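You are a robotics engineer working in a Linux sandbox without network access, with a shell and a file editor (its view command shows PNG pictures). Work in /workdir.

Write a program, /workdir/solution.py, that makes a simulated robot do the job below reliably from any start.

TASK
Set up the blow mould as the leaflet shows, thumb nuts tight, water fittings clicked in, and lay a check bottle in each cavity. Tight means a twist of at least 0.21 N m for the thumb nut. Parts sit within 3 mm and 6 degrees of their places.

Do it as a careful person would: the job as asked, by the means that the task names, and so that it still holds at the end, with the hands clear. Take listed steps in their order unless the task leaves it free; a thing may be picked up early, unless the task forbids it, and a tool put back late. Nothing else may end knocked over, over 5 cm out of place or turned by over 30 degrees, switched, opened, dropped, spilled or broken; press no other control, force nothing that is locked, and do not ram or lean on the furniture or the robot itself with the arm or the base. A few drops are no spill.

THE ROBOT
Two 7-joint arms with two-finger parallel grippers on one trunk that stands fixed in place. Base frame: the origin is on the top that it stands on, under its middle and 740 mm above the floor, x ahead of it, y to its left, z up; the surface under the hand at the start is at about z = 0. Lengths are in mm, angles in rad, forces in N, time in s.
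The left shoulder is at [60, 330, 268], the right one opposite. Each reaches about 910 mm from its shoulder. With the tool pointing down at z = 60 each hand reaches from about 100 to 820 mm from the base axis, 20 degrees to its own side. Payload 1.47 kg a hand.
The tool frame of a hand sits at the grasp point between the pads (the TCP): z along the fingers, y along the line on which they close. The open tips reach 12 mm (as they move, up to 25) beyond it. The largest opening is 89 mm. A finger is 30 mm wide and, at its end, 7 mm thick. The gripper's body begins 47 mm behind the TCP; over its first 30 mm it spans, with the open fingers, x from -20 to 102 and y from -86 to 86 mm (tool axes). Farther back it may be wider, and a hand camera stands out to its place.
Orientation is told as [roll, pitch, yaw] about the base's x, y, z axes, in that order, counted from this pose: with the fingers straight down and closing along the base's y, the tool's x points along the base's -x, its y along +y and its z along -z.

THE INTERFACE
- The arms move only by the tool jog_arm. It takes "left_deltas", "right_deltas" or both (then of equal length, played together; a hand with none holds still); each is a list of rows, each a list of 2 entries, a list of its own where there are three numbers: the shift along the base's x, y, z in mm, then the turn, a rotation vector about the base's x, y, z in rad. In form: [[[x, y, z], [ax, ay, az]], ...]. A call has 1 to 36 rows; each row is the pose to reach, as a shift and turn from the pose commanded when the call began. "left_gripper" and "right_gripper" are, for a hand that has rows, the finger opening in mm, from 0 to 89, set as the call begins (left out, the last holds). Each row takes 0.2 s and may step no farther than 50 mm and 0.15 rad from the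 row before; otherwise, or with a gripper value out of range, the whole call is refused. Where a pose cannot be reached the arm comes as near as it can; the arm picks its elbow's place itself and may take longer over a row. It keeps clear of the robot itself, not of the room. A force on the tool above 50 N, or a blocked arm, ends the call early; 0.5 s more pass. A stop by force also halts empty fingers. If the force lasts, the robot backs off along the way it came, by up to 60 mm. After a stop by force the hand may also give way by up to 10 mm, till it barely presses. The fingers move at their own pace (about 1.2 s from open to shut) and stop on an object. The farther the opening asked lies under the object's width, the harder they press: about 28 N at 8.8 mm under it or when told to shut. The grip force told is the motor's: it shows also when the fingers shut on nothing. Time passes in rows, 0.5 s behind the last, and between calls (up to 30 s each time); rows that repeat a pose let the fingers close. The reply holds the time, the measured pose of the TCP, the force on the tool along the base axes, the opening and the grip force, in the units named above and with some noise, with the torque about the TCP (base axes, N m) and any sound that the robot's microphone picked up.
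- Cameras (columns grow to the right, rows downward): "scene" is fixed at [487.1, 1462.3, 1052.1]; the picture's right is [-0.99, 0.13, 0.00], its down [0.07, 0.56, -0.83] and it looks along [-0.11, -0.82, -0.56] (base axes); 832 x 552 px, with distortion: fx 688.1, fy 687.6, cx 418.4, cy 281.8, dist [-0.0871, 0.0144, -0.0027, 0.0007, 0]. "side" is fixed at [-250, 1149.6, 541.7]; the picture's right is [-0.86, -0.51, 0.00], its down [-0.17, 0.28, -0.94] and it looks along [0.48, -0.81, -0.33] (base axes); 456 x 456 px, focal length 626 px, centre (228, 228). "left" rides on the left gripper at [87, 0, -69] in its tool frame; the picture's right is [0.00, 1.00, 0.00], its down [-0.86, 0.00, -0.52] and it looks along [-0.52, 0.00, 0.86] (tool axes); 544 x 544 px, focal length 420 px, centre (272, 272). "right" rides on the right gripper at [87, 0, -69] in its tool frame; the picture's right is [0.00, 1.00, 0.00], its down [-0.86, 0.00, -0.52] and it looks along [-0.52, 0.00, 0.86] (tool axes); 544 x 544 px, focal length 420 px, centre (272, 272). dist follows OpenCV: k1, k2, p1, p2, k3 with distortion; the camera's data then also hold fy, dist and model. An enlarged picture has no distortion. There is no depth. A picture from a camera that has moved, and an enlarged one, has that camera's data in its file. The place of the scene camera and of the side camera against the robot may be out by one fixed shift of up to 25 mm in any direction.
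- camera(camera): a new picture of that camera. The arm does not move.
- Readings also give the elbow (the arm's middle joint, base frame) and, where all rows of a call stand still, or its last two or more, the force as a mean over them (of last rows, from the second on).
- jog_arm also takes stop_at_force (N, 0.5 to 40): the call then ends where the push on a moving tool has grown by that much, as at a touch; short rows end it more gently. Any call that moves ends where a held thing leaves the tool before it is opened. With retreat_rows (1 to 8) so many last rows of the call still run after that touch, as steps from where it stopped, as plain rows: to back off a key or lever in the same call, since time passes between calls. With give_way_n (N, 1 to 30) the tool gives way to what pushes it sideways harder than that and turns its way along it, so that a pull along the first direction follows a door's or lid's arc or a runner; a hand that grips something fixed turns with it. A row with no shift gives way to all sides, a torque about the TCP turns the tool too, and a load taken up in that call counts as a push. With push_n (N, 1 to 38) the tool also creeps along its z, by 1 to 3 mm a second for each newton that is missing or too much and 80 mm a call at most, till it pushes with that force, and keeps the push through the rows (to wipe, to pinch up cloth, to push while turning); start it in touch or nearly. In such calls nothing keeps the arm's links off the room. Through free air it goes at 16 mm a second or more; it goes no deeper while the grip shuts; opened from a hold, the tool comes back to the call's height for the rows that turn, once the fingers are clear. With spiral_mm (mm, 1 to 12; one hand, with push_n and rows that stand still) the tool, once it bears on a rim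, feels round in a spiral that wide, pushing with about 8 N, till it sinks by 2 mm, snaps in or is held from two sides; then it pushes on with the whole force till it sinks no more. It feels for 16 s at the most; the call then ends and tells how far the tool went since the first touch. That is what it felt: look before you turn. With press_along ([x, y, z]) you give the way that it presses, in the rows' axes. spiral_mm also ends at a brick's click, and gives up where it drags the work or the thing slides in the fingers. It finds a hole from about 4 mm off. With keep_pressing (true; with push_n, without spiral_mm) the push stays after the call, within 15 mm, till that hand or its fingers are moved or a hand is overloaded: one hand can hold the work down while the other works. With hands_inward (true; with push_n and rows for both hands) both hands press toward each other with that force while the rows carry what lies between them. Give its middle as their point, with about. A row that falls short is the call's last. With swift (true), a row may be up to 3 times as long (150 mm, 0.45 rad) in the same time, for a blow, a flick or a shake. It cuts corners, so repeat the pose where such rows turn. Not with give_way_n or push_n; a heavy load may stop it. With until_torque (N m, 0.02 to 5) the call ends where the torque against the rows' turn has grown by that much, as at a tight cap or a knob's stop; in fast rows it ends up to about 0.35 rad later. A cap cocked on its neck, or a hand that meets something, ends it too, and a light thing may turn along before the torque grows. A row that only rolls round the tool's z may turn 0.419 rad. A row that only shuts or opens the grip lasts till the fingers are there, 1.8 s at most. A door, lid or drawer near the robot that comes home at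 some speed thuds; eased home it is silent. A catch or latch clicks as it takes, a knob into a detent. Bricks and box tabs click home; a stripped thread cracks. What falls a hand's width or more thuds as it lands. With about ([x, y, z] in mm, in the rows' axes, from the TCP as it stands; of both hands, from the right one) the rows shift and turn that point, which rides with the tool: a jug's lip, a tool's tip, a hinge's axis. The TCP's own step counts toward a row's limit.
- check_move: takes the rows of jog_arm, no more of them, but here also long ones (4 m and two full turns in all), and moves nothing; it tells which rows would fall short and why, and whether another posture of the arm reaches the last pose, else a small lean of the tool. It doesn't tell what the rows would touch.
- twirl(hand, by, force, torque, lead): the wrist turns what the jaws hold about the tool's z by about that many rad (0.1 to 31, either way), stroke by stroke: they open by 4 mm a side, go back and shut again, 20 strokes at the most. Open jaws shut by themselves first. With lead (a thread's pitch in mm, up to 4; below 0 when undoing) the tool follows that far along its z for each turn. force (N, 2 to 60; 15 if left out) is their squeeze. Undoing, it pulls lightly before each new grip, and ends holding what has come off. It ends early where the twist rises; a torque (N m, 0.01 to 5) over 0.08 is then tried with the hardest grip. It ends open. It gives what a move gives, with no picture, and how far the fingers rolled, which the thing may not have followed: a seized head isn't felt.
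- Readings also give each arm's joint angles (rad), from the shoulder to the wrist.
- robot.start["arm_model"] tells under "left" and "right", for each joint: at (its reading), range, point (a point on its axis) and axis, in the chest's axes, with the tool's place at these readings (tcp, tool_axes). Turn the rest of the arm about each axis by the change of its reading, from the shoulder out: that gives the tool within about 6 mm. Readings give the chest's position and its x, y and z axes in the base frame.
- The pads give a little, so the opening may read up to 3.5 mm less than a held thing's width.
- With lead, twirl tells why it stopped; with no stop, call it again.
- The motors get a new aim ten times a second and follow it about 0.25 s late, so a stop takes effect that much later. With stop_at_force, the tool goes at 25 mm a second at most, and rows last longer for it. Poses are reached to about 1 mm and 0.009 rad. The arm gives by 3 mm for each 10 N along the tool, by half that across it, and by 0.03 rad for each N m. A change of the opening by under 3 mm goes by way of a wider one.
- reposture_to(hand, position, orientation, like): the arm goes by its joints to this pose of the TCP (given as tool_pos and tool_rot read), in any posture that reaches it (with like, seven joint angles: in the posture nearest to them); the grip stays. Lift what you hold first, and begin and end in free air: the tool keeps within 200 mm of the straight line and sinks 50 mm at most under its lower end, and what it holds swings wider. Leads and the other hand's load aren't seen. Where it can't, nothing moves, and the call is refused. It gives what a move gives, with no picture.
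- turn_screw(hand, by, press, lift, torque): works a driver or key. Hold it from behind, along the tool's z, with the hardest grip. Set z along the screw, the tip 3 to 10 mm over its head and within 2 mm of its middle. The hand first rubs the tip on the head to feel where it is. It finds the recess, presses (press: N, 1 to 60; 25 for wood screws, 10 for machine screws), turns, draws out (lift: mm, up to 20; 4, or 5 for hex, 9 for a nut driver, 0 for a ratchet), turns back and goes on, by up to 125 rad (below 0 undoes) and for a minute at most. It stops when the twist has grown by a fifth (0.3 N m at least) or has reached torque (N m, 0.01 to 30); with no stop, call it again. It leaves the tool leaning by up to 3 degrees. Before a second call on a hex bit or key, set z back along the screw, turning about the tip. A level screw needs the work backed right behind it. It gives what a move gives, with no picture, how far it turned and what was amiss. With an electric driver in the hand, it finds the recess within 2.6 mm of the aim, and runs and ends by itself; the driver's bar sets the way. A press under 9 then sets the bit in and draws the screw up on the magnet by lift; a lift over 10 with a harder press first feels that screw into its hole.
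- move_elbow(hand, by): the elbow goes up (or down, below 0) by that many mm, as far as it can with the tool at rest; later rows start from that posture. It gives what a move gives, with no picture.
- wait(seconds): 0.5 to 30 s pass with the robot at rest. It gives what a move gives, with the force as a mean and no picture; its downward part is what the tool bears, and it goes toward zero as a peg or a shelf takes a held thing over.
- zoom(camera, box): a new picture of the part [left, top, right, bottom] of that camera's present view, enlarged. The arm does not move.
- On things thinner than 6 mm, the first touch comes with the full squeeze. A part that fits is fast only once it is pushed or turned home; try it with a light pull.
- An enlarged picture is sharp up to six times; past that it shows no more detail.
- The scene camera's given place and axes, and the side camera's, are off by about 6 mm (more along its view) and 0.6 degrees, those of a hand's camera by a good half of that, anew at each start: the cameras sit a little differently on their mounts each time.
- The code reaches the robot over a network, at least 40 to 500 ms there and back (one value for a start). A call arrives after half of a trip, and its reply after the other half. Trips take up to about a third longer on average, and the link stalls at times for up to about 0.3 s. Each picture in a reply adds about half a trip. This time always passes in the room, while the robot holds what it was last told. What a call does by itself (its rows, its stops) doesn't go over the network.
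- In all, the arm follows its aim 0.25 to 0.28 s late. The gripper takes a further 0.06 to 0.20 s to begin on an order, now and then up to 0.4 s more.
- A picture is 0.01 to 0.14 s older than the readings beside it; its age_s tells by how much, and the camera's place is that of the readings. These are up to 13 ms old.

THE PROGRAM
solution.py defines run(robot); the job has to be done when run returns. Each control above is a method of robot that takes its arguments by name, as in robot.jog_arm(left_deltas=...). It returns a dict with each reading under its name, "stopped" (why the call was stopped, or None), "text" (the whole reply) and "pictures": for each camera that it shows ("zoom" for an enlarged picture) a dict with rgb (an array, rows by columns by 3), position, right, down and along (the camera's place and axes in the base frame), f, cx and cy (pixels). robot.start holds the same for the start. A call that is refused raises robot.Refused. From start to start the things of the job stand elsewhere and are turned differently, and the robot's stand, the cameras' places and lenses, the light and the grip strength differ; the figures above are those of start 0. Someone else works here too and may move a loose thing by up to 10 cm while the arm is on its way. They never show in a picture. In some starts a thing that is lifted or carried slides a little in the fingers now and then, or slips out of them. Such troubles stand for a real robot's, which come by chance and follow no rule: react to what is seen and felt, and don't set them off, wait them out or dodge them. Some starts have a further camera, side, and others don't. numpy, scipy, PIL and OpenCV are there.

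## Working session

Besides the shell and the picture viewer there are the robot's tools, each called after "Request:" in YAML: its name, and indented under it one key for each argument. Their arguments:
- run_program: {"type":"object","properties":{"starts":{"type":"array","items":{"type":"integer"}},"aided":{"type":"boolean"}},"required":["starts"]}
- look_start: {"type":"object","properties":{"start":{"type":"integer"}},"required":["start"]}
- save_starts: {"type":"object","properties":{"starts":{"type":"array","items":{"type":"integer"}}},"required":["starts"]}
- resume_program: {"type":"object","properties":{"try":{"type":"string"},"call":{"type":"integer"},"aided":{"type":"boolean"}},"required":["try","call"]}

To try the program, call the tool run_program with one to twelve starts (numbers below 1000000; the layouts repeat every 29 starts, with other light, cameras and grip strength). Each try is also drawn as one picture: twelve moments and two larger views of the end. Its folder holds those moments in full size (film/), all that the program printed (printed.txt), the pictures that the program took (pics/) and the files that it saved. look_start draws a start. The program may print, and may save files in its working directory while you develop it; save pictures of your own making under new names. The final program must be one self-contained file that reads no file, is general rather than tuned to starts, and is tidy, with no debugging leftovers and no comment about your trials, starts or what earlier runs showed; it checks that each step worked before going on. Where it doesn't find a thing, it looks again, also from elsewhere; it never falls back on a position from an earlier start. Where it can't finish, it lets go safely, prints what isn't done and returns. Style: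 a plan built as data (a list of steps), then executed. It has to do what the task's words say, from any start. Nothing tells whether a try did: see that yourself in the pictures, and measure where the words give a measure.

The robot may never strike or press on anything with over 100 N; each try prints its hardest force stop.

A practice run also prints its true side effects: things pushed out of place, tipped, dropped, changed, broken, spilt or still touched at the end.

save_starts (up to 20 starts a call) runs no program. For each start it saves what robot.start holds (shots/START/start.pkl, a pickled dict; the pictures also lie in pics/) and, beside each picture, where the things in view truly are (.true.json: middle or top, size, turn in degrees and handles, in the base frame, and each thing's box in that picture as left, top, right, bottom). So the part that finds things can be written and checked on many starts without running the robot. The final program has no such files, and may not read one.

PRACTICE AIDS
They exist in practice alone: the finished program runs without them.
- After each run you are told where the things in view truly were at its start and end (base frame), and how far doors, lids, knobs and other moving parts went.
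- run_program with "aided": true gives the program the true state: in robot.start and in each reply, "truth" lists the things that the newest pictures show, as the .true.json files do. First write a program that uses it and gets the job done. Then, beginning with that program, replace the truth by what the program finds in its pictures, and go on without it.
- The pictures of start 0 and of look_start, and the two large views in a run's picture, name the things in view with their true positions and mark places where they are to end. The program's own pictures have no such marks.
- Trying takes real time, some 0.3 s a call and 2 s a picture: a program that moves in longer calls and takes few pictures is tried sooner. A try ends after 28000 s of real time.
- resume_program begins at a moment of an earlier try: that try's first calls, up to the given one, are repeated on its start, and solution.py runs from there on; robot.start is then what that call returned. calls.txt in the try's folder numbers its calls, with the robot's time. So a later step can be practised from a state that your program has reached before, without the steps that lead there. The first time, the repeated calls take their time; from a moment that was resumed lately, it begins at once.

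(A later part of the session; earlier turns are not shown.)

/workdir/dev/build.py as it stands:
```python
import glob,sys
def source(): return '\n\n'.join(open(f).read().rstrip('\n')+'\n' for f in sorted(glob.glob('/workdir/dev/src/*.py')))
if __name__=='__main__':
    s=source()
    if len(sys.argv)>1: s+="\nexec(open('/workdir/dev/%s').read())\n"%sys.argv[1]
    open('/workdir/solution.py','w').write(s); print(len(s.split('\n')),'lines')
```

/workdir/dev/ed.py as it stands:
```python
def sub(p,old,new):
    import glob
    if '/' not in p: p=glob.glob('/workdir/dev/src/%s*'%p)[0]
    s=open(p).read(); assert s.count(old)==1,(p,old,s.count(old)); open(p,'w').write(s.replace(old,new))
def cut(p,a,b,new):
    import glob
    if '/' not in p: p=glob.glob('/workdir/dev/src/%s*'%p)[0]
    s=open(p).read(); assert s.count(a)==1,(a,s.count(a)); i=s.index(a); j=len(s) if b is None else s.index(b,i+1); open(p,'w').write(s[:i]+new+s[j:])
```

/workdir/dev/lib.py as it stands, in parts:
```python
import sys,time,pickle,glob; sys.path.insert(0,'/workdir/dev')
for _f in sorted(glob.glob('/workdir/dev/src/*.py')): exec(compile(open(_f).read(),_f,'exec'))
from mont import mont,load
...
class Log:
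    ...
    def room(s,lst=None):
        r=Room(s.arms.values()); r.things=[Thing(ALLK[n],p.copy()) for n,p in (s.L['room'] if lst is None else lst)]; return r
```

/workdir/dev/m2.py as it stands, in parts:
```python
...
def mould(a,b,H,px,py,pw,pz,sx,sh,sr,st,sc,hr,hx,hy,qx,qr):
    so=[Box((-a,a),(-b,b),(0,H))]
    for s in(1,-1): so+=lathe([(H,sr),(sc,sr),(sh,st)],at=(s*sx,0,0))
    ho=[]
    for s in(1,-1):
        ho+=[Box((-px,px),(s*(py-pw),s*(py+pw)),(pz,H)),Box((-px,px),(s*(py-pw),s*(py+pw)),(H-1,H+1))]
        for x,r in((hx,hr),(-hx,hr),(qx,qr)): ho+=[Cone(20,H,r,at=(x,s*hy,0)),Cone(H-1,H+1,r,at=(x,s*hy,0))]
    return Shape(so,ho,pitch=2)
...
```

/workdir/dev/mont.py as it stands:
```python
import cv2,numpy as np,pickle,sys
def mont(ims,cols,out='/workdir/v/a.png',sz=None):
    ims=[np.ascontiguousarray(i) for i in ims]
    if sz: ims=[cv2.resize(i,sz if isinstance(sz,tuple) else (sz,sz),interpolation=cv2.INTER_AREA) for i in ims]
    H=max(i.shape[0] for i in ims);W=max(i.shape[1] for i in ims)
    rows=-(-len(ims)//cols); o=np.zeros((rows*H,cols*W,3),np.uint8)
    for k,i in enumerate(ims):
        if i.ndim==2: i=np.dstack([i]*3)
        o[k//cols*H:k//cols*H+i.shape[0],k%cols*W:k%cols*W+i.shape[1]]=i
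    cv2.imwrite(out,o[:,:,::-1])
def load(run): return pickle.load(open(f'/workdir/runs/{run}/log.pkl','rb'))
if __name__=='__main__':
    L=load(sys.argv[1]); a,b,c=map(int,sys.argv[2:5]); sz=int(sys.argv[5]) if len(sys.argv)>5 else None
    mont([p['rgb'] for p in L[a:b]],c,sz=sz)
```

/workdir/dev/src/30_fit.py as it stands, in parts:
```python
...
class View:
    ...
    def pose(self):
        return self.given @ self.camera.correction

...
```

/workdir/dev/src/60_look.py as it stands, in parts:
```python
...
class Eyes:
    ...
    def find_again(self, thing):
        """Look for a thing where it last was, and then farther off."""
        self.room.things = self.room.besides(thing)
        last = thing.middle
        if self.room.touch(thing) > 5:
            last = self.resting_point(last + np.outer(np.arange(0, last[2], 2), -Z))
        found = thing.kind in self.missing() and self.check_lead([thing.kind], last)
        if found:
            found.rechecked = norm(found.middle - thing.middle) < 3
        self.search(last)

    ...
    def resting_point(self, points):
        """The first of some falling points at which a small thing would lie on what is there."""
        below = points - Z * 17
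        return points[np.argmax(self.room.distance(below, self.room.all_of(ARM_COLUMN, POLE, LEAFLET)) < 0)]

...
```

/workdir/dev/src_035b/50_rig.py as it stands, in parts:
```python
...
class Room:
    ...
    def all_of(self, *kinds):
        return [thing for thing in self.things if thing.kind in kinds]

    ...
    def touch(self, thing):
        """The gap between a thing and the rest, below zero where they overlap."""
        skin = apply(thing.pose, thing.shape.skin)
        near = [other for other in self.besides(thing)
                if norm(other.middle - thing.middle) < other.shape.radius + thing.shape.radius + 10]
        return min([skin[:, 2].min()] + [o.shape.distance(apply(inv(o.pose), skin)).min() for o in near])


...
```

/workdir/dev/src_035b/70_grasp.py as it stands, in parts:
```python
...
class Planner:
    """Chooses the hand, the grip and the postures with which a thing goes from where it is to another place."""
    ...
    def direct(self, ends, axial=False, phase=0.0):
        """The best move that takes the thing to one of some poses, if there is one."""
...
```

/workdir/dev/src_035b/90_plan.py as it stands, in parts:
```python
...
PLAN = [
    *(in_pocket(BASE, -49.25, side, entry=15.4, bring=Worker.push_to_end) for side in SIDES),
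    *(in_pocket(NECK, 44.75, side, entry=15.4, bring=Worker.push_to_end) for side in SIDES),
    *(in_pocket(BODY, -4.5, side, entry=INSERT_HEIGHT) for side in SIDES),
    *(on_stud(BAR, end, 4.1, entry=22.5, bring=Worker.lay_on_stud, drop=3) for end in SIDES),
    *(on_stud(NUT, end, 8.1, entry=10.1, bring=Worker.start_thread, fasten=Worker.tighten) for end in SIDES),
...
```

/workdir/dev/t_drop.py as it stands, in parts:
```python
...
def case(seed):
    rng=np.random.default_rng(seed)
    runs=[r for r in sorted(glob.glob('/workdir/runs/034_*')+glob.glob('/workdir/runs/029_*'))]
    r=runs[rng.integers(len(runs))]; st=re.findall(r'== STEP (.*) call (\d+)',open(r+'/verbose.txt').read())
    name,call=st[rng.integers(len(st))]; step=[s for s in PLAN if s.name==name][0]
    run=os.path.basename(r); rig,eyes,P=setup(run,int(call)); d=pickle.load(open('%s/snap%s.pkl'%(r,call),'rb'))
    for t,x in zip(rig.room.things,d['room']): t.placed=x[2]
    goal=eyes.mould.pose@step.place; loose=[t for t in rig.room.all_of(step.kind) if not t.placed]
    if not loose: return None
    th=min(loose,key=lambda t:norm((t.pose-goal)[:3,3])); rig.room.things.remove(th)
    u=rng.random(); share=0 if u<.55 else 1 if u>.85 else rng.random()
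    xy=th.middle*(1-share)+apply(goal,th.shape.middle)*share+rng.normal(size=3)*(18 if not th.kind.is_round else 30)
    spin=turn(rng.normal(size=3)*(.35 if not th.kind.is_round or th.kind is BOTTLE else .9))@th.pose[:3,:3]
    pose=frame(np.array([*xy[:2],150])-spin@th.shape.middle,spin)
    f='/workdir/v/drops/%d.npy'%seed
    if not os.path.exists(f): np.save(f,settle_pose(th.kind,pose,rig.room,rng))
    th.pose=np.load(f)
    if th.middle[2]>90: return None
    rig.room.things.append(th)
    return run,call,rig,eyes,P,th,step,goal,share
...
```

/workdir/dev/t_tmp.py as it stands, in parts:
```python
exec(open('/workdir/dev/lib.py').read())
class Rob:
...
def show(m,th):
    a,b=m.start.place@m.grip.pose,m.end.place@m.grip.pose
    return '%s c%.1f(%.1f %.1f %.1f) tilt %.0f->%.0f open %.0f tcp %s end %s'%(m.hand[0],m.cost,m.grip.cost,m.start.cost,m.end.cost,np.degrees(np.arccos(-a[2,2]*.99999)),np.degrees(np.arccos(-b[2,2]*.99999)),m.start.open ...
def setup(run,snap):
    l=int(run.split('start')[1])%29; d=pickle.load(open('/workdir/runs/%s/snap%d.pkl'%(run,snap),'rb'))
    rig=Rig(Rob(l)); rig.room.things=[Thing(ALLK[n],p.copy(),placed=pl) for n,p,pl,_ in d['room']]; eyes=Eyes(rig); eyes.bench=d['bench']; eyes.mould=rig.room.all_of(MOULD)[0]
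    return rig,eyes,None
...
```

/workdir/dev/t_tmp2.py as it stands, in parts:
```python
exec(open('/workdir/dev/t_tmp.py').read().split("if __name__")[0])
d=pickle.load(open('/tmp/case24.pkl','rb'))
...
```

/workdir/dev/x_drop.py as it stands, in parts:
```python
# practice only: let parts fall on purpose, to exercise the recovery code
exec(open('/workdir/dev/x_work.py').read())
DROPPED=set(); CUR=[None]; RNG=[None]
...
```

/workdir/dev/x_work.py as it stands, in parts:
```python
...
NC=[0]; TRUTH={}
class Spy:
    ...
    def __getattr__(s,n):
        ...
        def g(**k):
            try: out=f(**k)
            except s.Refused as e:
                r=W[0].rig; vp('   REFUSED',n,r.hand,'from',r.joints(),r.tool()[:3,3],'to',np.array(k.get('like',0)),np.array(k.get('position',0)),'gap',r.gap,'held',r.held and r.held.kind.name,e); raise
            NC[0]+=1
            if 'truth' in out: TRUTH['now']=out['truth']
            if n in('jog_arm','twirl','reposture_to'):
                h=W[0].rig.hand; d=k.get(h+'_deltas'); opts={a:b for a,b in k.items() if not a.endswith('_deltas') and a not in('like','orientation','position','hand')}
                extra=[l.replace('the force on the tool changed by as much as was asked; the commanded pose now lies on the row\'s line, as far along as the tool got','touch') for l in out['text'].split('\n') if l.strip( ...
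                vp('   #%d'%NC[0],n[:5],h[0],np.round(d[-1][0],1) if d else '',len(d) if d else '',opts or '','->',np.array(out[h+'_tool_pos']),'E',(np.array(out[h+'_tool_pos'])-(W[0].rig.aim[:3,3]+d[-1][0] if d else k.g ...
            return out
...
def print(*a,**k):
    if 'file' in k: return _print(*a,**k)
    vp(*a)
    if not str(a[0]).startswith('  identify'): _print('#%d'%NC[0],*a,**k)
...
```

```bash
cd /workdir && cat > /tmp/e3.py <<'EOF'
exec(open('/workdir/dev/ed.py').read())
sub('60','''        last = thing.middle
        if self.room.touch(thing) > 5:
            last = self.resting_point(last + np.outer(np.arange(0, last[2], 2), -Z))
''','''        last = self.resting_point(np.linspace(thing.middle, thing.middle * (1, 1, 0), 60))
''')
EOF
python3 /tmp/e3.py; cat > dev/t_reg.py <<'EOF'
__name__='x'; src=open('/workdir/dev/lib.py').read().replace('dev/src/',__import__('sys').argv[1]+'/')
exec(src); exec(open('/workdir/dev/t_tmp.py').read().split('\n',1)[1])
import re,os
for r in sorted(glob.glob('/workdir/runs/034_*'))[:6]:
    st=re.findall(r'== STEP (.*) call (\d+)',open(r+'/verbose.txt').read())
    for name,call in st[:4]:
        step=[s for s in PLAN if s.name==name][0]; run=os.path.basename(r); rig,eyes,P=setup(run,int(call))
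        goal=eyes.mould.pose@step.place; th=min([t for t in rig.room.all_of(step.kind) if not t.placed],key=lambda t:norm((t.pose-goal)[:3,3]))
        m=Planner(eyes,th,[]).direct(goal@np.array(step.kind.likes)); print(run,name[:4],m and show(m,th),flush=True)
EOF
(python3 dev/t_reg.py dev/src > /tmp/a.txt & python3 dev/t_reg.py dev/src_035b > /tmp/b.txt; wait); diff /tmp/a.txt /tmp/b.txt; wc -l /tmp/a.txt; head -8 /tmp/a.txt
```

```text
1c1
< 034_start1 base l c1.3(1.0 0.2 0.1) tilt 0->0 open 14 tcp [ 8.  0. 21.] end [256. 118.  25.]
---
> 034_start1 base l c1.3(1.0 0.1 0.3) tilt 0->0 open 14 tcp [ 8.  0. 21.] end [256. 118.  25.]
6c6
< 034_start15 base l c1.5(1.0 0.4 0.1) tilt 0->0 open 14 tcp [ 8.  0. 21.] end [256. -68.  25.]
---
> 034_start15 base l c1.4(1.0 0.1 0.3) tilt 0->0 open 14 tcp [ 8.  0. 21.] end [256. -68.  25.]
22c22
< 034_start21 base l c1.4(1.0 0.3 0.1) tilt 0->0 open 14 tcp [ 8.  0. 21.] end [256. -18.  25.]
---
> 034_start21 base l c1.4(1.0 0.0 0.4) tilt 0->0 open 14 tcp [ 8.  0. 21.] end [256. -18.  25.]
24 /tmp/a.txt
034_start1 base l c1.3(1.0 0.2 0.1) tilt 0->0 open 14 tcp [ 8.  0. 21.] end [256. 118.  25.]
034_start1 base l c1.2(1.0 0.1 0.1) tilt 0->0 open 14 tcp [ 8.  0. 21.] end [256. -18.  25.]
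034_start1 neck r c1.9(0.9 0.3 0.3) tilt 0->0 open 14 tcp [-8.  0. 21.] end [350. 118.  25.]
034_start1 neck l c1.3(0.9 0.1 0.3) tilt 0->0 open 14 tcp [-8.  0. 21.] end [350. -18.  25.]
034_start15 base None
034_start15 base l c1.5(1.0 0.4 0.1) tilt 0->0 open 14 tcp [ 8.  0. 21.] end [256. -68.  25.]
034_start15 neck l c1.3(0.9 0.1 0.3) tilt 0->0 open 14 tcp [-8.  0. 21.] end [350.  68.  25.]
034_start15 neck r c3.2(0.9 1.8 0.1) tilt 0->0 open 14 tcp [-8.  0. 21.] end [350. -68.  25.]
```

```bash
cd /workdir && python3 - <<'EOF'
s=open('dev/x_work.py').read()
s=s.replace("            NC[0]+=1\n","            NC[0]+=1\n            if NC[0]==1700: raise RuntimeError('call cap')\n")
open('dev/x_work.py','w').write(s)
b=open('dev/build.py').read()
b=b.replace("""    if len(sys.argv)>1: s+="\\nexec(open('/workdir/dev/%s').read())\\n"%sys.argv[1]
""","""    if len(sys.argv)>1: s+="\\nexec(open('/workdir/dev/%s').read())\\n"%sys.argv[1]
    import re
    for _ in range(3): s=re.sub(r"^exec\\(open\\('(/workdir/dev/\\w+\\.py)'\\)\\.read\\(\\)\\)",lambda m:open(m[1]).read(),s,flags=re.M)
""")
open('dev/build.py','w').write(b)
EOF
python3 dev/build.py x_work.py && grep -c "exec(open" solution.py; python3 -c "import ast;ast.parse(open('/workdir/solution.py').read())"; cp -r dev/src dev/src_036
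```

```text
2433 lines
0
```

Request:
run_program:
  starts: [60,71,73,75,78,81,82,86,58,70]

```text
start 60: the program ran to its end; ended at 1492 s after 629 calls; force stops 0; side effects: none; picture: runs/036_start60/film.png
truly, at the start (base frame, mm): base insert middle [322.0, 279.0, 19.0], turned 147.0 degrees; base insert middle [252.0, 139.0, 19.0], turned -29.0 degrees; body insert middle [406.0, 86.0, 19.0], turned -86.0 degrees; body insert middle [503.0, 69.0, 19.0], turned 45.0 degrees; neck insert middle [110.0, 147.0, 19.0], turned 44.0 degrees; neck insert middle [558.0, 252.0, 19.0], turned -63.0 degrees; clamp bar middle [456.0, -116.0, 16.0], turned -90.0 degrees; guide pin middle [498.0, -488.0, 28.0], turned -114.0 degrees; guide bush middle [345.0, -596.0, 18.0], turned -119.0 degrees; check bottle middle [383.0, -421.0, 42.0], turned -90.0 degrees; clamp bar middle [520.0, -116.0, 16.0], turned -90.0 degrees; guide pin middle [524.0, -364.0, 28.0], turned -123.0 degrees; guide bush middle [465.0, -357.0, 18.0], turned 110.0 degrees; check bottle middle [383.0, -501.0, 42.0], turned -90.0 degrees; thumb nut middle [198.0, -587.0, 7.0], turned -15.0 degrees; blue water fitting middle [399.0, -649.0, 18.0], turned 13.0 degrees
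truly, at the end (base frame, mm): base insert middle [256.0, -218.0, 43.0], turned -90.0 degrees; base insert middle [257.0, -82.0, 43.0], turned -91.0 degrees; body insert middle [301.0, -82.0, 43.0], turned 89.0 degrees; body insert middle [301.0, -218.0, 43.0], turned 91.0 degrees; neck insert middle [350.0, -82.0, 43.0], turned -90.0 degrees; neck insert middle [350.0, -218.0, 43.0], turned -90.0 degrees; clamp bar middle [372.0, -151.0, 44.0], turned -90.0 degrees; guide pin middle [277.0, -278.0, 55.0], turned 5.0 degrees; guide bush middle [333.0, -278.0, 45.0], turned -157.0 degrees; check bottle middle [311.0, -82.0, 62.0], turned -90.0 degrees; clamp bar middle [237.0, -149.0, 44.0], turned 88.0 degrees; guide pin middle [333.0, -22.0, 55.0], turned -137.0 degrees; guide bush middle [277.0, -22.0, 45.0], turned 110.0 degrees; check bottle middle [310.0, -218.0, 62.0], turned -90.0 degrees; thumb nut middle [237.0, -150.0, 55.0], turned 116.0 degrees; blue water fitting middle [225.0, -22.0, 47.0], turned 102.0 degrees
                                                                                                                                                                                                                                                                                                                                                                                                                                                                                                                                                                                                                                                                                                                                                                                                                                                                                                                                                                                                                                                                                                                                                                                                                                                
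fitted 18 calls 629 views 144 real 1798 cpu 147 mem 287

start 71: the program ran to its end; ended at 1881 s after 665 calls; force stops 0; side effects: none; picture: runs/036_start71/film.png
truly, at the start (base frame, mm): base insert middle [268.0, 398.0, 19.0], turned 108.0 degrees; base insert middle [302.0, 558.0, 19.0], turned -140.0 degrees; body insert middle [177.0, 374.0, 19.0], turned 30.0 degrees; body insert middle [211.0, 494.0, 19.0], turned 131.0 degrees; neck insert middle [462.0, 376.0, 19.0], turned -148.0 degrees; neck insert middle [438.0, 556.0, 19.0], turned 155.0 degrees; clamp bar middle [445.0, 211.0, 16.0], turned -90.0 degrees; guide pin middle [140.0, -291.0, 28.0], turned 179.0 degrees; guide bush middle [128.0, -195.0, 18.0], turned -100.0 degrees; check bottle middle [389.0, -125.0, 42.0], turned -95.0 degrees; clamp bar middle [509.0, 211.0, 16.0], turned -90.0 degrees; guide pin middle [511.0, 14.0, 28.0], turned 92.0 degrees; guide bush middle [196.0, -289.0, 10.0], turned -5.0 degrees; check bottle middle [382.0, -205.0, 42.0], turned -95.0 degrees; thumb nut middle [452.0, 52.0, 7.0], turned 165.0 degrees; blue water fitting middle [564.0, -157.0, 18.0], turned -12.0 degrees
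truly, at the end (base frame, mm): base insert middle [256.0, 218.0, 43.0], turned -90.0 degrees; base insert middle [256.0, 82.0, 43.0], turned -90.0 degrees; body insert middle [301.0, 218.0, 43.0], turned -90.0 degrees; body insert middle [301.0, 82.0, 43.0], turned 90.0 degrees; neck insert middle [350.0, 218.0, 43.0], turned -90.0 degrees; neck insert middle [350.0, 82.0, 43.0], turned -90.0 degrees; clamp bar middle [373.0, 150.0, 44.0], turned -90.0 degrees; guide pin middle [277.0, 22.0, 55.0], turned -31.0 degrees; guide bush middle [277.0, 278.0, 45.0], turned -146.0 degrees; check bottle middle [309.0, 217.0, 62.0], turned -90.0 degrees; clamp bar middle [237.0, 149.0, 44.0], turned -90.0 degrees; guide pin middle [333.0, 278.0, 55.0], turned 123.0 degrees; guide bush middle [333.0, 22.0, 45.0], turned -127.0 degrees; check bottle middle [309.0, 82.0, 62.0], turned -90.0 degrees; thumb nut middle [373.0, 150.0, 55.0], turned 162.0 degrees; blue water fitting middle [225.0, 278.0, 47.0], turned 19.0 degrees
#229 body insert on the blue side: the body insert slipped out of the fingers.
                                                                                                                                                                                                                                                                                                                                                                                                                                                                                                                                                                                                                                                                                                                                                                                                                                                                                                                                                                                                                                                                                                                                                                                                                                                
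fitted 18 calls 665 views 151 real 2077 cpu 208 mem 298

start 73: the program ran to its end; ended at 1597 s after 689 calls; force stops 0; side effects: none; picture: runs/036_start73/film.png
truly, at the start (base frame, mm): base insert middle [325.0, 415.0, 19.0], turned 40.0 degrees; base insert middle [173.0, 84.0, 19.0], turned -171.0 degrees; body insert middle [392.0, 208.0, 19.0], turned -98.0 degrees; body insert middle [289.0, 301.0, 19.0], turned -133.0 degrees; neck insert middle [72.0, 130.0, 19.0], turned 123.0 degrees; neck insert middle [518.0, 287.0, 19.0], turned 178.0 degrees; clamp bar middle [453.0, 52.0, 16.0], turned -89.0 degrees; guide pin middle [595.0, -259.0, 28.0], turned -41.0 degrees; guide bush middle [90.0, -168.0, 18.0], turned 94.0 degrees; check bottle middle [379.0, -270.0, 42.0], turned -90.0 degrees; clamp bar middle [517.0, 53.0, 16.0], turned -89.0 degrees; guide pin middle [534.0, -232.0, 28.0], turned 113.0 degrees; guide bush middle [466.0, -114.0, 18.0], turned 143.0 degrees; check bottle middle [379.0, -350.0, 42.0], turned -90.0 degrees; thumb nut middle [369.0, -462.0, 7.0], turned -38.0 degrees; blue water fitting middle [2.0, -168.0, 18.0], turned 11.0 degrees
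truly, at the end (base frame, mm): base insert middle [256.0, 68.0, 43.0], turned -90.0 degrees; base insert middle [256.0, -68.0, 43.0], turned -90.0 degrees; body insert middle [300.0, 68.0, 43.0], turned -91.0 degrees; body insert middle [300.0, -68.0, 43.0], turned 90.0 degrees; neck insert middle [350.0, -68.0, 43.0], turned -90.0 degrees; neck insert middle [350.0, 68.0, 43.0], turned -90.0 degrees; clamp bar middle [373.0, 0.0, 44.0], turned -90.0 degrees; guide pin middle [277.0, -128.0, 55.0], turned 94.0 degrees; guide bush middle [333.0, -128.0, 45.0], turned -86.0 degrees; check bottle middle [309.0, 67.0, 62.0], turned -91.0 degrees; clamp bar middle [238.0, 0.0, 44.0], turned -90.0 degrees; guide pin middle [333.0, 128.0, 55.0], turned 113.0 degrees; guide bush middle [277.0, 128.0, 45.0], turned 154.0 degrees; check bottle middle [309.0, -68.0, 62.0], turned -90.0 degrees; thumb nut middle [237.0, 0.0, 55.0], turned -3.0 degrees; blue water fitting middle [225.0, 128.0, 47.0], turned 161.0 degrees
#428 blue water fitting on the blue side: the arm finds no clear way.
                                                                                                                                                                                                                                                                                                                                                                                                                                                                                                                                                                                                                                                                                                                                                                                                                                                                                                                                                                                                                                                                                                                                                                                                                                                
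fitted 18 calls 688 views 155 real 1883 cpu 198 mem 291

start 75: the program ran to its end; ended at 1622 s after 637 calls; force stops 0; side effects: none; picture: runs/036_start75/film.png
truly, at the start (base frame, mm): base insert middle [244.0, 539.0, 19.0], turned -12.0 degrees; base insert middle [428.0, 488.0, 19.0], turned 102.0 degrees; body insert middle [509.0, 489.0, 19.0], turned 146.0 degrees; body insert middle [163.0, 676.0, 19.0], turned -9.0 degrees; neck insert middle [113.0, 516.0, 19.0], turned -14.0 degrees; neck insert middle [400.0, 628.0, 19.0], turned -31.0 degrees; clamp bar middle [454.0, 311.0, 16.0], turned -87.0 degrees; guide pin middle [435.0, 73.0, 28.0], turned -46.0 degrees; guide bush middle [488.0, 88.0, 18.0], turned -14.0 degrees; check bottle middle [383.0, -21.0, 42.0], turned -90.0 degrees; clamp bar middle [518.0, 314.0, 16.0], turned -87.0 degrees; guide pin middle [169.0, 162.0, 28.0], turned -83.0 degrees; guide bush middle [475.0, -11.0, 18.0], turned 39.0 degrees; check bottle middle [383.0, -101.0, 42.0], turned -90.0 degrees; thumb nut middle [164.0, 249.0, 7.0], turned 71.0 degrees; blue water fitting middle [472.0, 163.0, 18.0], turned -105.0 degrees
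truly, at the end (base frame, mm): base insert middle [256.0, 318.0, 43.0], turned -90.0 degrees; base insert middle [256.0, 182.0, 43.0], turned -90.0 degrees; body insert middle [301.0, 318.0, 43.0], turned -90.0 degrees; body insert middle [301.0, 182.0, 43.0], turned 90.0 degrees; neck insert middle [350.0, 318.0, 43.0], turned -90.0 degrees; neck insert middle [350.0, 182.0, 43.0], turned -90.0 degrees; clamp bar middle [373.0, 251.0, 44.0], turned -90.0 degrees; guide pin middle [277.0, 122.0, 55.0], turned -45.0 degrees; guide bush middle [277.0, 378.0, 45.0], turned 16.0 degrees; check bottle middle [310.0, 318.0, 62.0], turned -90.0 degrees; clamp bar middle [237.0, 250.0, 44.0], turned 90.0 degrees; guide pin middle [333.0, 378.0, 55.0], turned -68.0 degrees; guide bush middle [333.0, 122.0, 45.0], turned 130.0 degrees; check bottle middle [310.0, 183.0, 62.0], turned -89.0 degrees; thumb nut middle [373.0, 250.0, 55.0], turned 100.0 degrees; blue water fitting middle [225.0, 378.0, 47.0], turned -150.0 degrees
                                                                                                                                                                                                                                                                                                                                                                                                                                                                                                                                                                                                                                                                                                                                                                                                                                                                                                                                                                                                                                                                                                                                                                                                                                                
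fitted 18 calls 637 views 148 real 1925 cpu 188 mem 286

start 78: the program ran to its end; ended at 1454 s after 646 calls; force stops 0; side effects: none; picture: runs/036_start78/film.png
truly, at the start (base frame, mm): base insert middle [149.0, -192.0, 19.0], turned -155.0 degrees; base insert middle [302.0, 247.0, 19.0], turned -174.0 degrees; body insert middle [509.0, 153.0, 19.0], turned 89.0 degrees; body insert middle [268.0, 102.0, 19.0], turned -118.0 degrees; neck insert middle [167.0, 128.0, 19.0], turned 150.0 degrees; neck insert middle [420.0, 183.0, 19.0], turned -172.0 degrees; clamp bar middle [453.0, -90.0, 16.0], turned -90.0 degrees; guide pin middle [458.0, -259.0, 28.0], turned -143.0 degrees; guide bush middle [308.0, -628.0, 18.0], turned -107.0 degrees; check bottle middle [383.0, -421.0, 42.0], turned -90.0 degrees; clamp bar middle [517.0, -90.0, 16.0], turned -90.0 degrees; guide pin middle [153.0, -269.0, 28.0], turned -8.0 degrees; guide bush middle [198.0, -601.0, 18.0], turned 4.0 degrees; check bottle middle [383.0, -501.0, 42.0], turned -90.0 degrees; thumb nut middle [218.0, -540.0, 25.0], turned -80.0 degrees; blue water fitting middle [171.0, -319.0, 18.0], turned 177.0 degrees
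truly, at the end (base frame, mm): base insert middle [256.0, -82.0, 43.0], turned -90.0 degrees; base insert middle [256.0, -218.0, 43.0], turned -90.0 degrees; body insert middle [301.0, -218.0, 43.0], turned 90.0 degrees; body insert middle [300.0, -82.0, 43.0], turned -90.0 degrees; neck insert middle [350.0, -218.0, 43.0], turned -90.0 degrees; neck insert middle [350.0, -82.0, 43.0], turned -90.0 degrees; clamp bar middle [372.0, -150.0, 44.0], turned -90.0 degrees; guide pin middle [333.0, -22.0, 55.0], turned -98.0 degrees; guide bush middle [333.0, -278.0, 45.0], turned -137.0 degrees; check bottle middle [309.0, -82.0, 62.0], turned -90.0 degrees; clamp bar middle [237.0, -150.0, 44.0], turned -90.0 degrees; guide pin middle [277.0, -278.0, 55.0], turned 143.0 degrees; guide bush middle [277.0, -22.0, 45.0], turned -13.0 degrees; check bottle middle [309.0, -218.0, 62.0], turned -90.0 degrees; thumb nut middle [237.0, -150.0, 55.0], turned 11.0 degrees; blue water fitting middle [225.0, -22.0, 47.0], turned 72.0 degrees
                                                                                                                                                                                                                                                                                                                                                                                                                                                                                                                                                                                                                                                                                                                                                                                                                                                                                                                                                                                                                                                                                                                                                                                                                                                
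fitted 18 calls 646 views 144 real 1686 cpu 146 mem 286

start 81: the program ran to its end; ended at 1669 s after 693 calls; force stops 0; side effects: none; picture: runs/036_start81/film.png
truly, at the start (base frame, mm): base insert middle [153.0, 208.0, 19.0], turned -70.0 degrees; base insert middle [171.0, -183.0, 19.0], turned -100.0 degrees; body insert middle [116.0, 16.0, 19.0], turned -158.0 degrees; body insert middle [331.0, 215.0, 19.0], turned 102.0 degrees; neck insert middle [220.0, 105.0, 19.0], turned -26.0 degrees; neck insert middle [425.0, 88.0, 19.0], turned -162.0 degrees; clamp bar middle [454.0, -80.0, 16.0], turned -95.0 degrees; guide pin middle [489.0, -220.0, 28.0], turned 70.0 degrees; guide bush middle [490.0, -349.0, 18.0], turned 76.0 degrees; check bottle middle [383.0, -421.0, 42.0], turned -90.0 degrees; clamp bar middle [518.0, -85.0, 16.0], turned -95.0 degrees; guide pin middle [296.0, -621.0, 28.0], turned 68.0 degrees; guide bush middle [112.0, -211.0, 18.0], turned -91.0 degrees; check bottle middle [383.0, -501.0, 42.0], turned -90.0 degrees; thumb nut middle [214.0, -426.0, 25.0], turned -119.0 degrees; blue water fitting middle [154.0, -288.0, 18.0], turned 84.0 degrees
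truly, at the end (base frame, mm): base insert middle [256.0, -218.0, 43.0], turned -90.0 degrees; base insert middle [256.0, -82.0, 43.0], turned -90.0 degrees; body insert middle [301.0, -218.0, 43.0], turned -90.0 degrees; body insert middle [301.0, -82.0, 43.0], turned 90.0 degrees; neck insert middle [350.0, -218.0, 43.0], turned -90.0 degrees; neck insert middle [350.0, -82.0, 43.0], turned -90.0 degrees; clamp bar middle [373.0, -149.0, 44.0], turned -90.0 degrees; guide pin middle [333.0, -22.0, 55.0], turned 162.0 degrees; guide bush middle [333.0, -278.0, 45.0], turned -134.0 degrees; check bottle middle [310.0, -82.0, 61.0], turned -90.0 degrees; clamp bar middle [237.0, -150.0, 44.0], turned -90.0 degrees; guide pin middle [277.0, -278.0, 55.0], turned 113.0 degrees; guide bush middle [277.0, -22.0, 45.0], turned 179.0 degrees; check bottle middle [309.0, -217.0, 62.0], turned -90.0 degrees; thumb nut middle [237.0, -150.0, 55.0], turned 162.0 degrees; blue water fitting middle [225.0, -22.0, 47.0], turned -171.0 degrees
#202 neck insert on the red side: the neck insert was not gripped squarely.
#316 clamp bar on the far stud: the clamp bar slipped out of the fingers.
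                                                                                                                                                                                                                                                                                                                                                                                                                                                                                                                                                                                                                                                                                                                                                                                                                                                                                                                                                                                                                                                                                                                                                                                                                                                
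fitted 18 calls 693 views 162 real 1963 cpu 189 mem 288

start 82: the program ran to its end; ended at 1902 s after 775 calls; force stops 0; side effects: none; picture: runs/036_start82/film.png
truly, at the start (base frame, mm): base insert middle [180.0, 492.0, 19.0], turned 41.0 degrees; base insert middle [200.0, 690.0, 19.0], turned -13.0 degrees; body insert middle [489.0, 553.0, 19.0], turned -37.0 degrees; body insert middle [325.0, 635.0, 19.0], turned -154.0 degrees; neck insert middle [275.0, 494.0, 19.0], turned -34.0 degrees; neck insert middle [491.0, 455.0, 19.0], turned 29.0 degrees; clamp bar middle [448.0, 294.0, 16.0], turned -90.0 degrees; guide pin middle [177.0, -232.0, 28.0], turned 146.0 degrees; guide bush middle [193.0, 183.0, 18.0], turned -35.0 degrees; check bottle middle [383.0, -21.0, 42.0], turned -90.0 degrees; clamp bar middle [512.0, 294.0, 16.0], turned -90.0 degrees; guide pin middle [218.0, 83.0, 28.0], turned 155.0 degrees; guide bush middle [405.0, -223.0, 18.0], turned -155.0 degrees; check bottle middle [383.0, -101.0, 42.0], turned -90.0 degrees; thumb nut middle [161.0, -131.0, 7.0], turned -16.0 degrees; blue water fitting middle [406.0, 65.0, 18.0], turned 122.0 degrees
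truly, at the end (base frame, mm): base insert middle [256.0, 318.0, 43.0], turned -90.0 degrees; base insert middle [256.0, 182.0, 43.0], turned -90.0 degrees; body insert middle [301.0, 318.0, 43.0], turned 90.0 degrees; body insert middle [301.0, 182.0, 43.0], turned 90.0 degrees; neck insert middle [350.0, 318.0, 43.0], turned -90.0 degrees; neck insert middle [350.0, 182.0, 43.0], turned -90.0 degrees; clamp bar middle [373.0, 251.0, 44.0], turned -90.0 degrees; guide pin middle [277.0, 122.0, 55.0], turned -138.0 degrees; guide bush middle [277.0, 378.0, 45.0], turned -171.0 degrees; check bottle middle [309.0, 318.0, 62.0], turned -90.0 degrees; clamp bar middle [237.0, 249.0, 44.0], turned 90.0 degrees; guide bush middle [333.0, 122.0, 45.0], turned -124.0 degrees; check bottle middle [309.0, 182.0, 62.0], turned -90.0 degrees; thumb nut middle [237.0, 250.0, 55.0], turned 57.0 degrees; blue water fitting middle [225.0, 379.0, 47.0], turned -133.0 degrees; thumb nut middle [373.0, 250.0, 55.0], turned -139.0 degrees
#172 neck insert on the blue side: the neck insert slipped out of the fingers.
#365 thumb nut on the near stud: the thumb nut slipped out of the fingers.
#442 thumb nut on the near stud: the thumb nut slipped out of the fingers.
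                                                                                                                                                                                                                                                                                                                                                                                                                                                                                                                                                                                                                                                                                                                                                                                                                                                                                                                                                                                                                                                                                                                                                                                                                                                
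fitted 18 calls 775 views 182 real 2254 cpu 229 mem 300

start 86: the program ran to its end; ended at 1629 s after 622 calls; force stops 0; side effects: none; picture: runs/036_start86/film.png
truly, at the start (base frame, mm): base insert middle [241.0, 481.0, 19.0], turned -175.0 degrees; base insert middle [361.0, 366.0, 19.0], turned 176.0 degrees; body insert middle [234.0, 333.0, 19.0], turned -42.0 degrees; body insert middle [116.0, 200.0, 19.0], turned 98.0 degrees; neck insert middle [472.0, 310.0, 19.0], turned -22.0 degrees; neck insert middle [489.0, 434.0, 19.0], turned 174.0 degrees; clamp bar middle [452.0, 152.0, 16.0], turned -90.0 degrees; guide pin middle [492.0, -103.0, 28.0], turned -156.0 degrees; guide bush middle [293.0, -357.0, 18.0], turned 30.0 degrees; check bottle middle [386.0, -163.0, 42.0], turned -92.0 degrees; clamp bar middle [516.0, 151.0, 16.0], turned -90.0 degrees; guide pin middle [516.0, -154.0, 28.0], turned 98.0 degrees; guide bush middle [94.0, -195.0, 18.0], turned 5.0 degrees; check bottle middle [383.0, -243.0, 42.0], turned -92.0 degrees; thumb nut middle [356.0, -98.0, 25.0], turned 161.0 degrees; blue water fitting middle [133.0, -166.0, 18.0], turned -66.0 degrees
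truly, at the end (base frame, mm): base insert middle [256.0, 32.0, 43.0], turned -90.0 degrees; base insert middle [256.0, 168.0, 43.0], turned -90.0 degrees; body insert middle [301.0, 168.0, 43.0], turned -90.0 degrees; body insert middle [300.0, 32.0, 43.0], turned -90.0 degrees; neck insert middle [350.0, 168.0, 43.0], turned -90.0 degrees; neck insert middle [350.0, 32.0, 43.0], turned -90.0 degrees; clamp bar middle [374.0, 101.0, 44.0], turned -90.0 degrees; guide pin middle [333.0, 228.0, 55.0], turned -126.0 degrees; guide bush middle [333.0, -28.0, 45.0], turned -135.0 degrees; check bottle middle [309.0, 168.0, 62.0], turned -90.0 degrees; clamp bar middle [237.0, 100.0, 44.0], turned -90.0 degrees; guide pin middle [277.0, -28.0, 55.0], turned 158.0 degrees; guide bush middle [277.0, 228.0, 45.0], turned -6.0 degrees; check bottle middle [309.0, 32.0, 62.0], turned -90.0 degrees; thumb nut middle [373.0, 100.0, 55.0], turned 114.0 degrees; blue water fitting middle [225.0, 228.0, 47.0], turned 37.0 degrees
                                                                                                                                                                                                                                                                                                                                                                                                                                                                                                                                                                                                                                                                                                                                                                                                                                                                                                                                                                                                                                                                                                                                                                                                                                                
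fitted 18 calls 617 views 143 real 1833 cpu 153 mem 287

start 58: the program ran to its end; ended at 1679 s after 719 calls; force stops 0; side effects: none; picture: runs/036_start58/film.png
truly, at the start (base frame, mm): base insert middle [375.0, 320.0, 19.0], turned -179.0 degrees; base insert middle [265.0, 438.0, 19.0], turned 93.0 degrees; body insert middle [122.0, 65.0, 19.0], turned -82.0 degrees; body insert middle [127.0, 200.0, 19.0], turned -66.0 degrees; neck insert middle [235.0, 290.0, 19.0], turned 119.0 degrees; neck insert middle [474.0, 439.0, 19.0], turned 177.0 degrees; clamp bar middle [449.0, 101.0, 16.0], turned -87.0 degrees; guide pin middle [132.0, -72.0, 28.0], turned 15.0 degrees; guide bush middle [395.0, -116.0, 18.0], turned 48.0 degrees; check bottle middle [383.0, -221.0, 42.0], turned -90.0 degrees; clamp bar middle [513.0, 104.0, 16.0], turned -87.0 degrees; guide pin middle [424.0, -398.0, 28.0], turned 158.0 degrees; guide bush middle [467.0, -364.0, 18.0], turned -88.0 degrees; check bottle middle [383.0, -301.0, 42.0], turned -90.0 degrees; thumb nut middle [292.0, -130.0, 12.0], turned 87.0 degrees; blue water fitting middle [467.0, -73.0, 18.0], turned 152.0 degrees
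truly, at the end (base frame, mm): base insert middle [256.0, 118.0, 43.0], turned -90.0 degrees; base insert middle [256.0, -18.0, 43.0], turned -90.0 degrees; body insert middle [301.0, 118.0, 43.0], turned -90.0 degrees; body insert middle [300.0, -18.0, 43.0], turned -90.0 degrees; neck insert middle [350.0, 118.0, 43.0], turned -90.0 degrees; neck insert middle [350.0, -18.0, 43.0], turned -90.0 degrees; clamp bar middle [373.0, 49.0, 44.0], turned -90.0 degrees; guide bush middle [277.0, 178.0, 45.0], turned 167.0 degrees; check bottle middle [311.0, 118.0, 62.0], turned -90.0 degrees; clamp bar middle [237.0, 50.0, 44.0], turned -90.0 degrees; guide pin middle [277.0, -78.0, 55.0], turned 172.0 degrees; guide bush middle [333.0, -78.0, 45.0], turned -45.0 degrees; check bottle middle [309.0, -18.0, 62.0], turned -90.0 degrees; thumb nut middle [237.0, 50.0, 55.0], turned 143.0 degrees; blue water fitting middle [225.0, 178.0, 47.0], turned 137.0 degrees; thumb nut middle [373.0, 50.0, 55.0], turned -94.0 degrees
#345 thumb nut on the far stud: the thumb nut slipped out of the fingers.
#559 guide bush on the red side: the guide bush slipped out of the fingers.
                                                                                                                                                                                                                                                                                                                                                                                                                                                                                                                                                                                                                                                                                                                                                                                                                                                                                                                                                                                                                                                                                                                                                                                                                                                
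fitted 18 calls 714 views 165 real 1933 cpu 192 mem 297

start 70: the program ran to its end; ended at 1516 s after 673 calls; force stops 0; side effects: none; picture: runs/036_start70/film.png
truly, at the start (base frame, mm): base insert middle [138.0, -177.0, 19.0], turned 34.0 degrees; base insert middle [112.0, 227.0, 19.0], turned 82.0 degrees; body insert middle [138.0, 142.0, 19.0], turned -146.0 degrees; body insert middle [264.0, 289.0, 19.0], turned 102.0 degrees; neck insert middle [458.0, 279.0, 19.0], turned -21.0 degrees; neck insert middle [276.0, 139.0, 19.0], turned -167.0 degrees; clamp bar middle [460.0, -69.0, 16.0], turned -90.0 degrees; guide pin middle [289.0, -608.0, 28.0], turned -109.0 degrees; guide bush middle [501.0, -357.0, 18.0], turned 52.0 degrees; check bottle middle [373.0, -424.0, 42.0], turned -90.0 degrees; clamp bar middle [524.0, -68.0, 16.0], turned -90.0 degrees; guide pin middle [145.0, -495.0, 28.0], turned 149.0 degrees; guide bush middle [505.0, -444.0, 18.0], turned 125.0 degrees; check bottle middle [373.0, -504.0, 42.0], turned -90.0 degrees; thumb nut middle [525.0, -292.0, 7.0], turned 172.0 degrees; blue water fitting middle [132.0, -612.0, 18.0], turned -15.0 degrees
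truly, at the end (base frame, mm): base insert middle [256.0, -82.0, 43.0], turned -90.0 degrees; base insert middle [256.0, -218.0, 43.0], turned -90.0 degrees; body insert middle [300.0, -82.0, 43.0], turned 90.0 degrees; body insert middle [300.0, -218.0, 43.0], turned -90.0 degrees; neck insert middle [350.0, -218.0, 43.0], turned -90.0 degrees; neck insert middle [350.0, -82.0, 43.0], turned -90.0 degrees; clamp bar middle [374.0, -150.0, 44.0], turned -90.0 degrees; guide pin middle [277.0, -278.0, 55.0], turned 99.0 degrees; guide bush middle [277.0, -22.0, 45.0], turned 174.0 degrees; check bottle middle [310.0, -81.0, 62.0], turned -90.0 degrees; clamp bar middle [238.0, -151.0, 44.0], turned -90.0 degrees; guide pin middle [333.0, -22.0, 55.0], turned -134.0 degrees; guide bush middle [333.0, -278.0, 45.0], turned 124.0 degrees; check bottle middle [309.0, -218.0, 62.0], turned -90.0 degrees; thumb nut middle [237.0, -150.0, 55.0], turned 131.0 degrees; blue water fitting middle [225.0, -22.0, 47.0], turned -119.0 degrees
#329 thumb nut on the far stud: the hand does not get at the thumb nut.
                                                                                                                                                                                                                                                                                                                                                                                                                                                                                                                                                                                                                                                                                                                                                                                                                                                                                                                                                                                                                                                                                                                                                                                                                                                
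fitted 18 calls 668 views 150 real 1909 cpu 199 mem 290
```

```bash
cd /workdir; ls runs/036_start60 | grep -v snap; ls runs/036_start60/film; for r in runs/036_*; do echo $r twirl-tight $(grep -c "torque asked for" $r/verbose.txt) snaps $(grep -c "snap" $r/verbose.txt) thud $(grep -c -i "thud" $r/verbose.txt) crack $(grep -c -i "crack" $r/verbose.txt) refused $(grep -c REFUSED $r/verbose.txt); done; grep -h "twirl" runs/036_start60/verbose.txt | cut -c1-420; tail -5 runs/036_start60/calls.txt | cut -c1-300
```

```text
calls.txt
film
film.png
log.pkl
pics
printed.txt
solution.py
verbose.txt
00_0s.png
01_37s.png
02_92s.png
03_131s.png
04_208s.png
05_295s.png
06_455s.png
07_624s.png
08_913s.png
09_1083s.png
10_1332s.png
11_1492s.png
runs/036_start58 twirl-tight 2 snaps 2 thud 0 crack 0 refused 5
runs/036_start60 twirl-tight 2 snaps 2 thud 0 crack 0 refused 0
runs/036_start70 twirl-tight 2 snaps 2 thud 0 crack 0 refused 5
runs/036_start71 twirl-tight 2 snaps 2 thud 0 crack 0 refused 0
runs/036_start73 twirl-tight 2 snaps 2 thud 0 crack 0 refused 1
runs/036_start75 twirl-tight 2 snaps 2 thud 0 crack 0 refused 0
runs/036_start78 twirl-tight 2 snaps 2 thud 0 crack 0 refused 0
runs/036_start81 twirl-tight 2 snaps 2 thud 0 crack 0 refused 0
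runs/036_start82 twirl-tight 2 snaps 2 thud 1 crack 0 refused 0
runs/036_start86 twirl-tight 2 snaps 2 thud 0 crack 0 refused 5
   #338 twirl l   {'by': 20, 'lead': 1.25, 'torque': 0.32} -> [ 372.8 -150.    80.3] E [0. 0. 0.] F [-0.1 -0.6 -0.4] gap 40.1 left_mean force: [-0.16, -0.11, -0.05] | fingers rolled: 18.5 | strokes: 7
   #339 twirl l   {'by': 20, 'lead': 1.25, 'torque': 0.32} -> [ 373.4 -150.    76.3] E [0. 0. 0.] F [-0.3  0.2  0.7] gap 39.1 left_mean force: [0.24, -0.04, 0.08] | fingers rolled: 15.708 | strokes: 6
   #340 twirl l   {'by': 20, 'lead': 1.25, 'torque': 0.32} -> [ 373.4 -149.5   75.5] E [0. 0. 0.] F [-0.7 -0.3  0.1] gap 39.1 left_mean force: [0.16, 0.12, 0.1] | fingers rolled: 1.1 | strokes: 3 | stopped: the twist at the wrist rose to the torque asked for
   #373 twirl r   {'by': 20, 'lead': 1.25, 'torque': 0.32} -> [ 236.7 -150.5   80.6] E [0. 0. 0.] F [ 0.3 -0.2  0.5] gap 40.1 right_mean force: [-0.05, 0.02, -0.07] | fingers rolled: 17.104 | strokes: 6
   #374 twirl r   {'by': 20, 'lead': 1.25, 'torque': 0.32} -> [ 236.9 -150.2   77.3] E [0. 0. 0.] F [-0.4 -0.1  0. ] gap 39.2 right_mean force: [0.07, -0.21, -0.06] | fingers rolled: 15.708 | strokes: 6
   #375 twirl r   {'by': 20, 'lead': 1.25, 'torque': 0.32} -> [ 236.7 -149.9   77. ] E [0. 0. 0.] F [1.4 0.  0.8] gap 39.2 right_mean force: [0.16, -0.11, 0.05] | fingers rolled: 2.566 | strokes: 3 | stopped: the twist at the wrist rose to the torque asked for
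625 1483.2 s reposture_to
626 1484.1 s jog_arm
627 1486.3 s jog_arm
628 1490.6 s jog_arm
629 1492.2 s jog_arm
```

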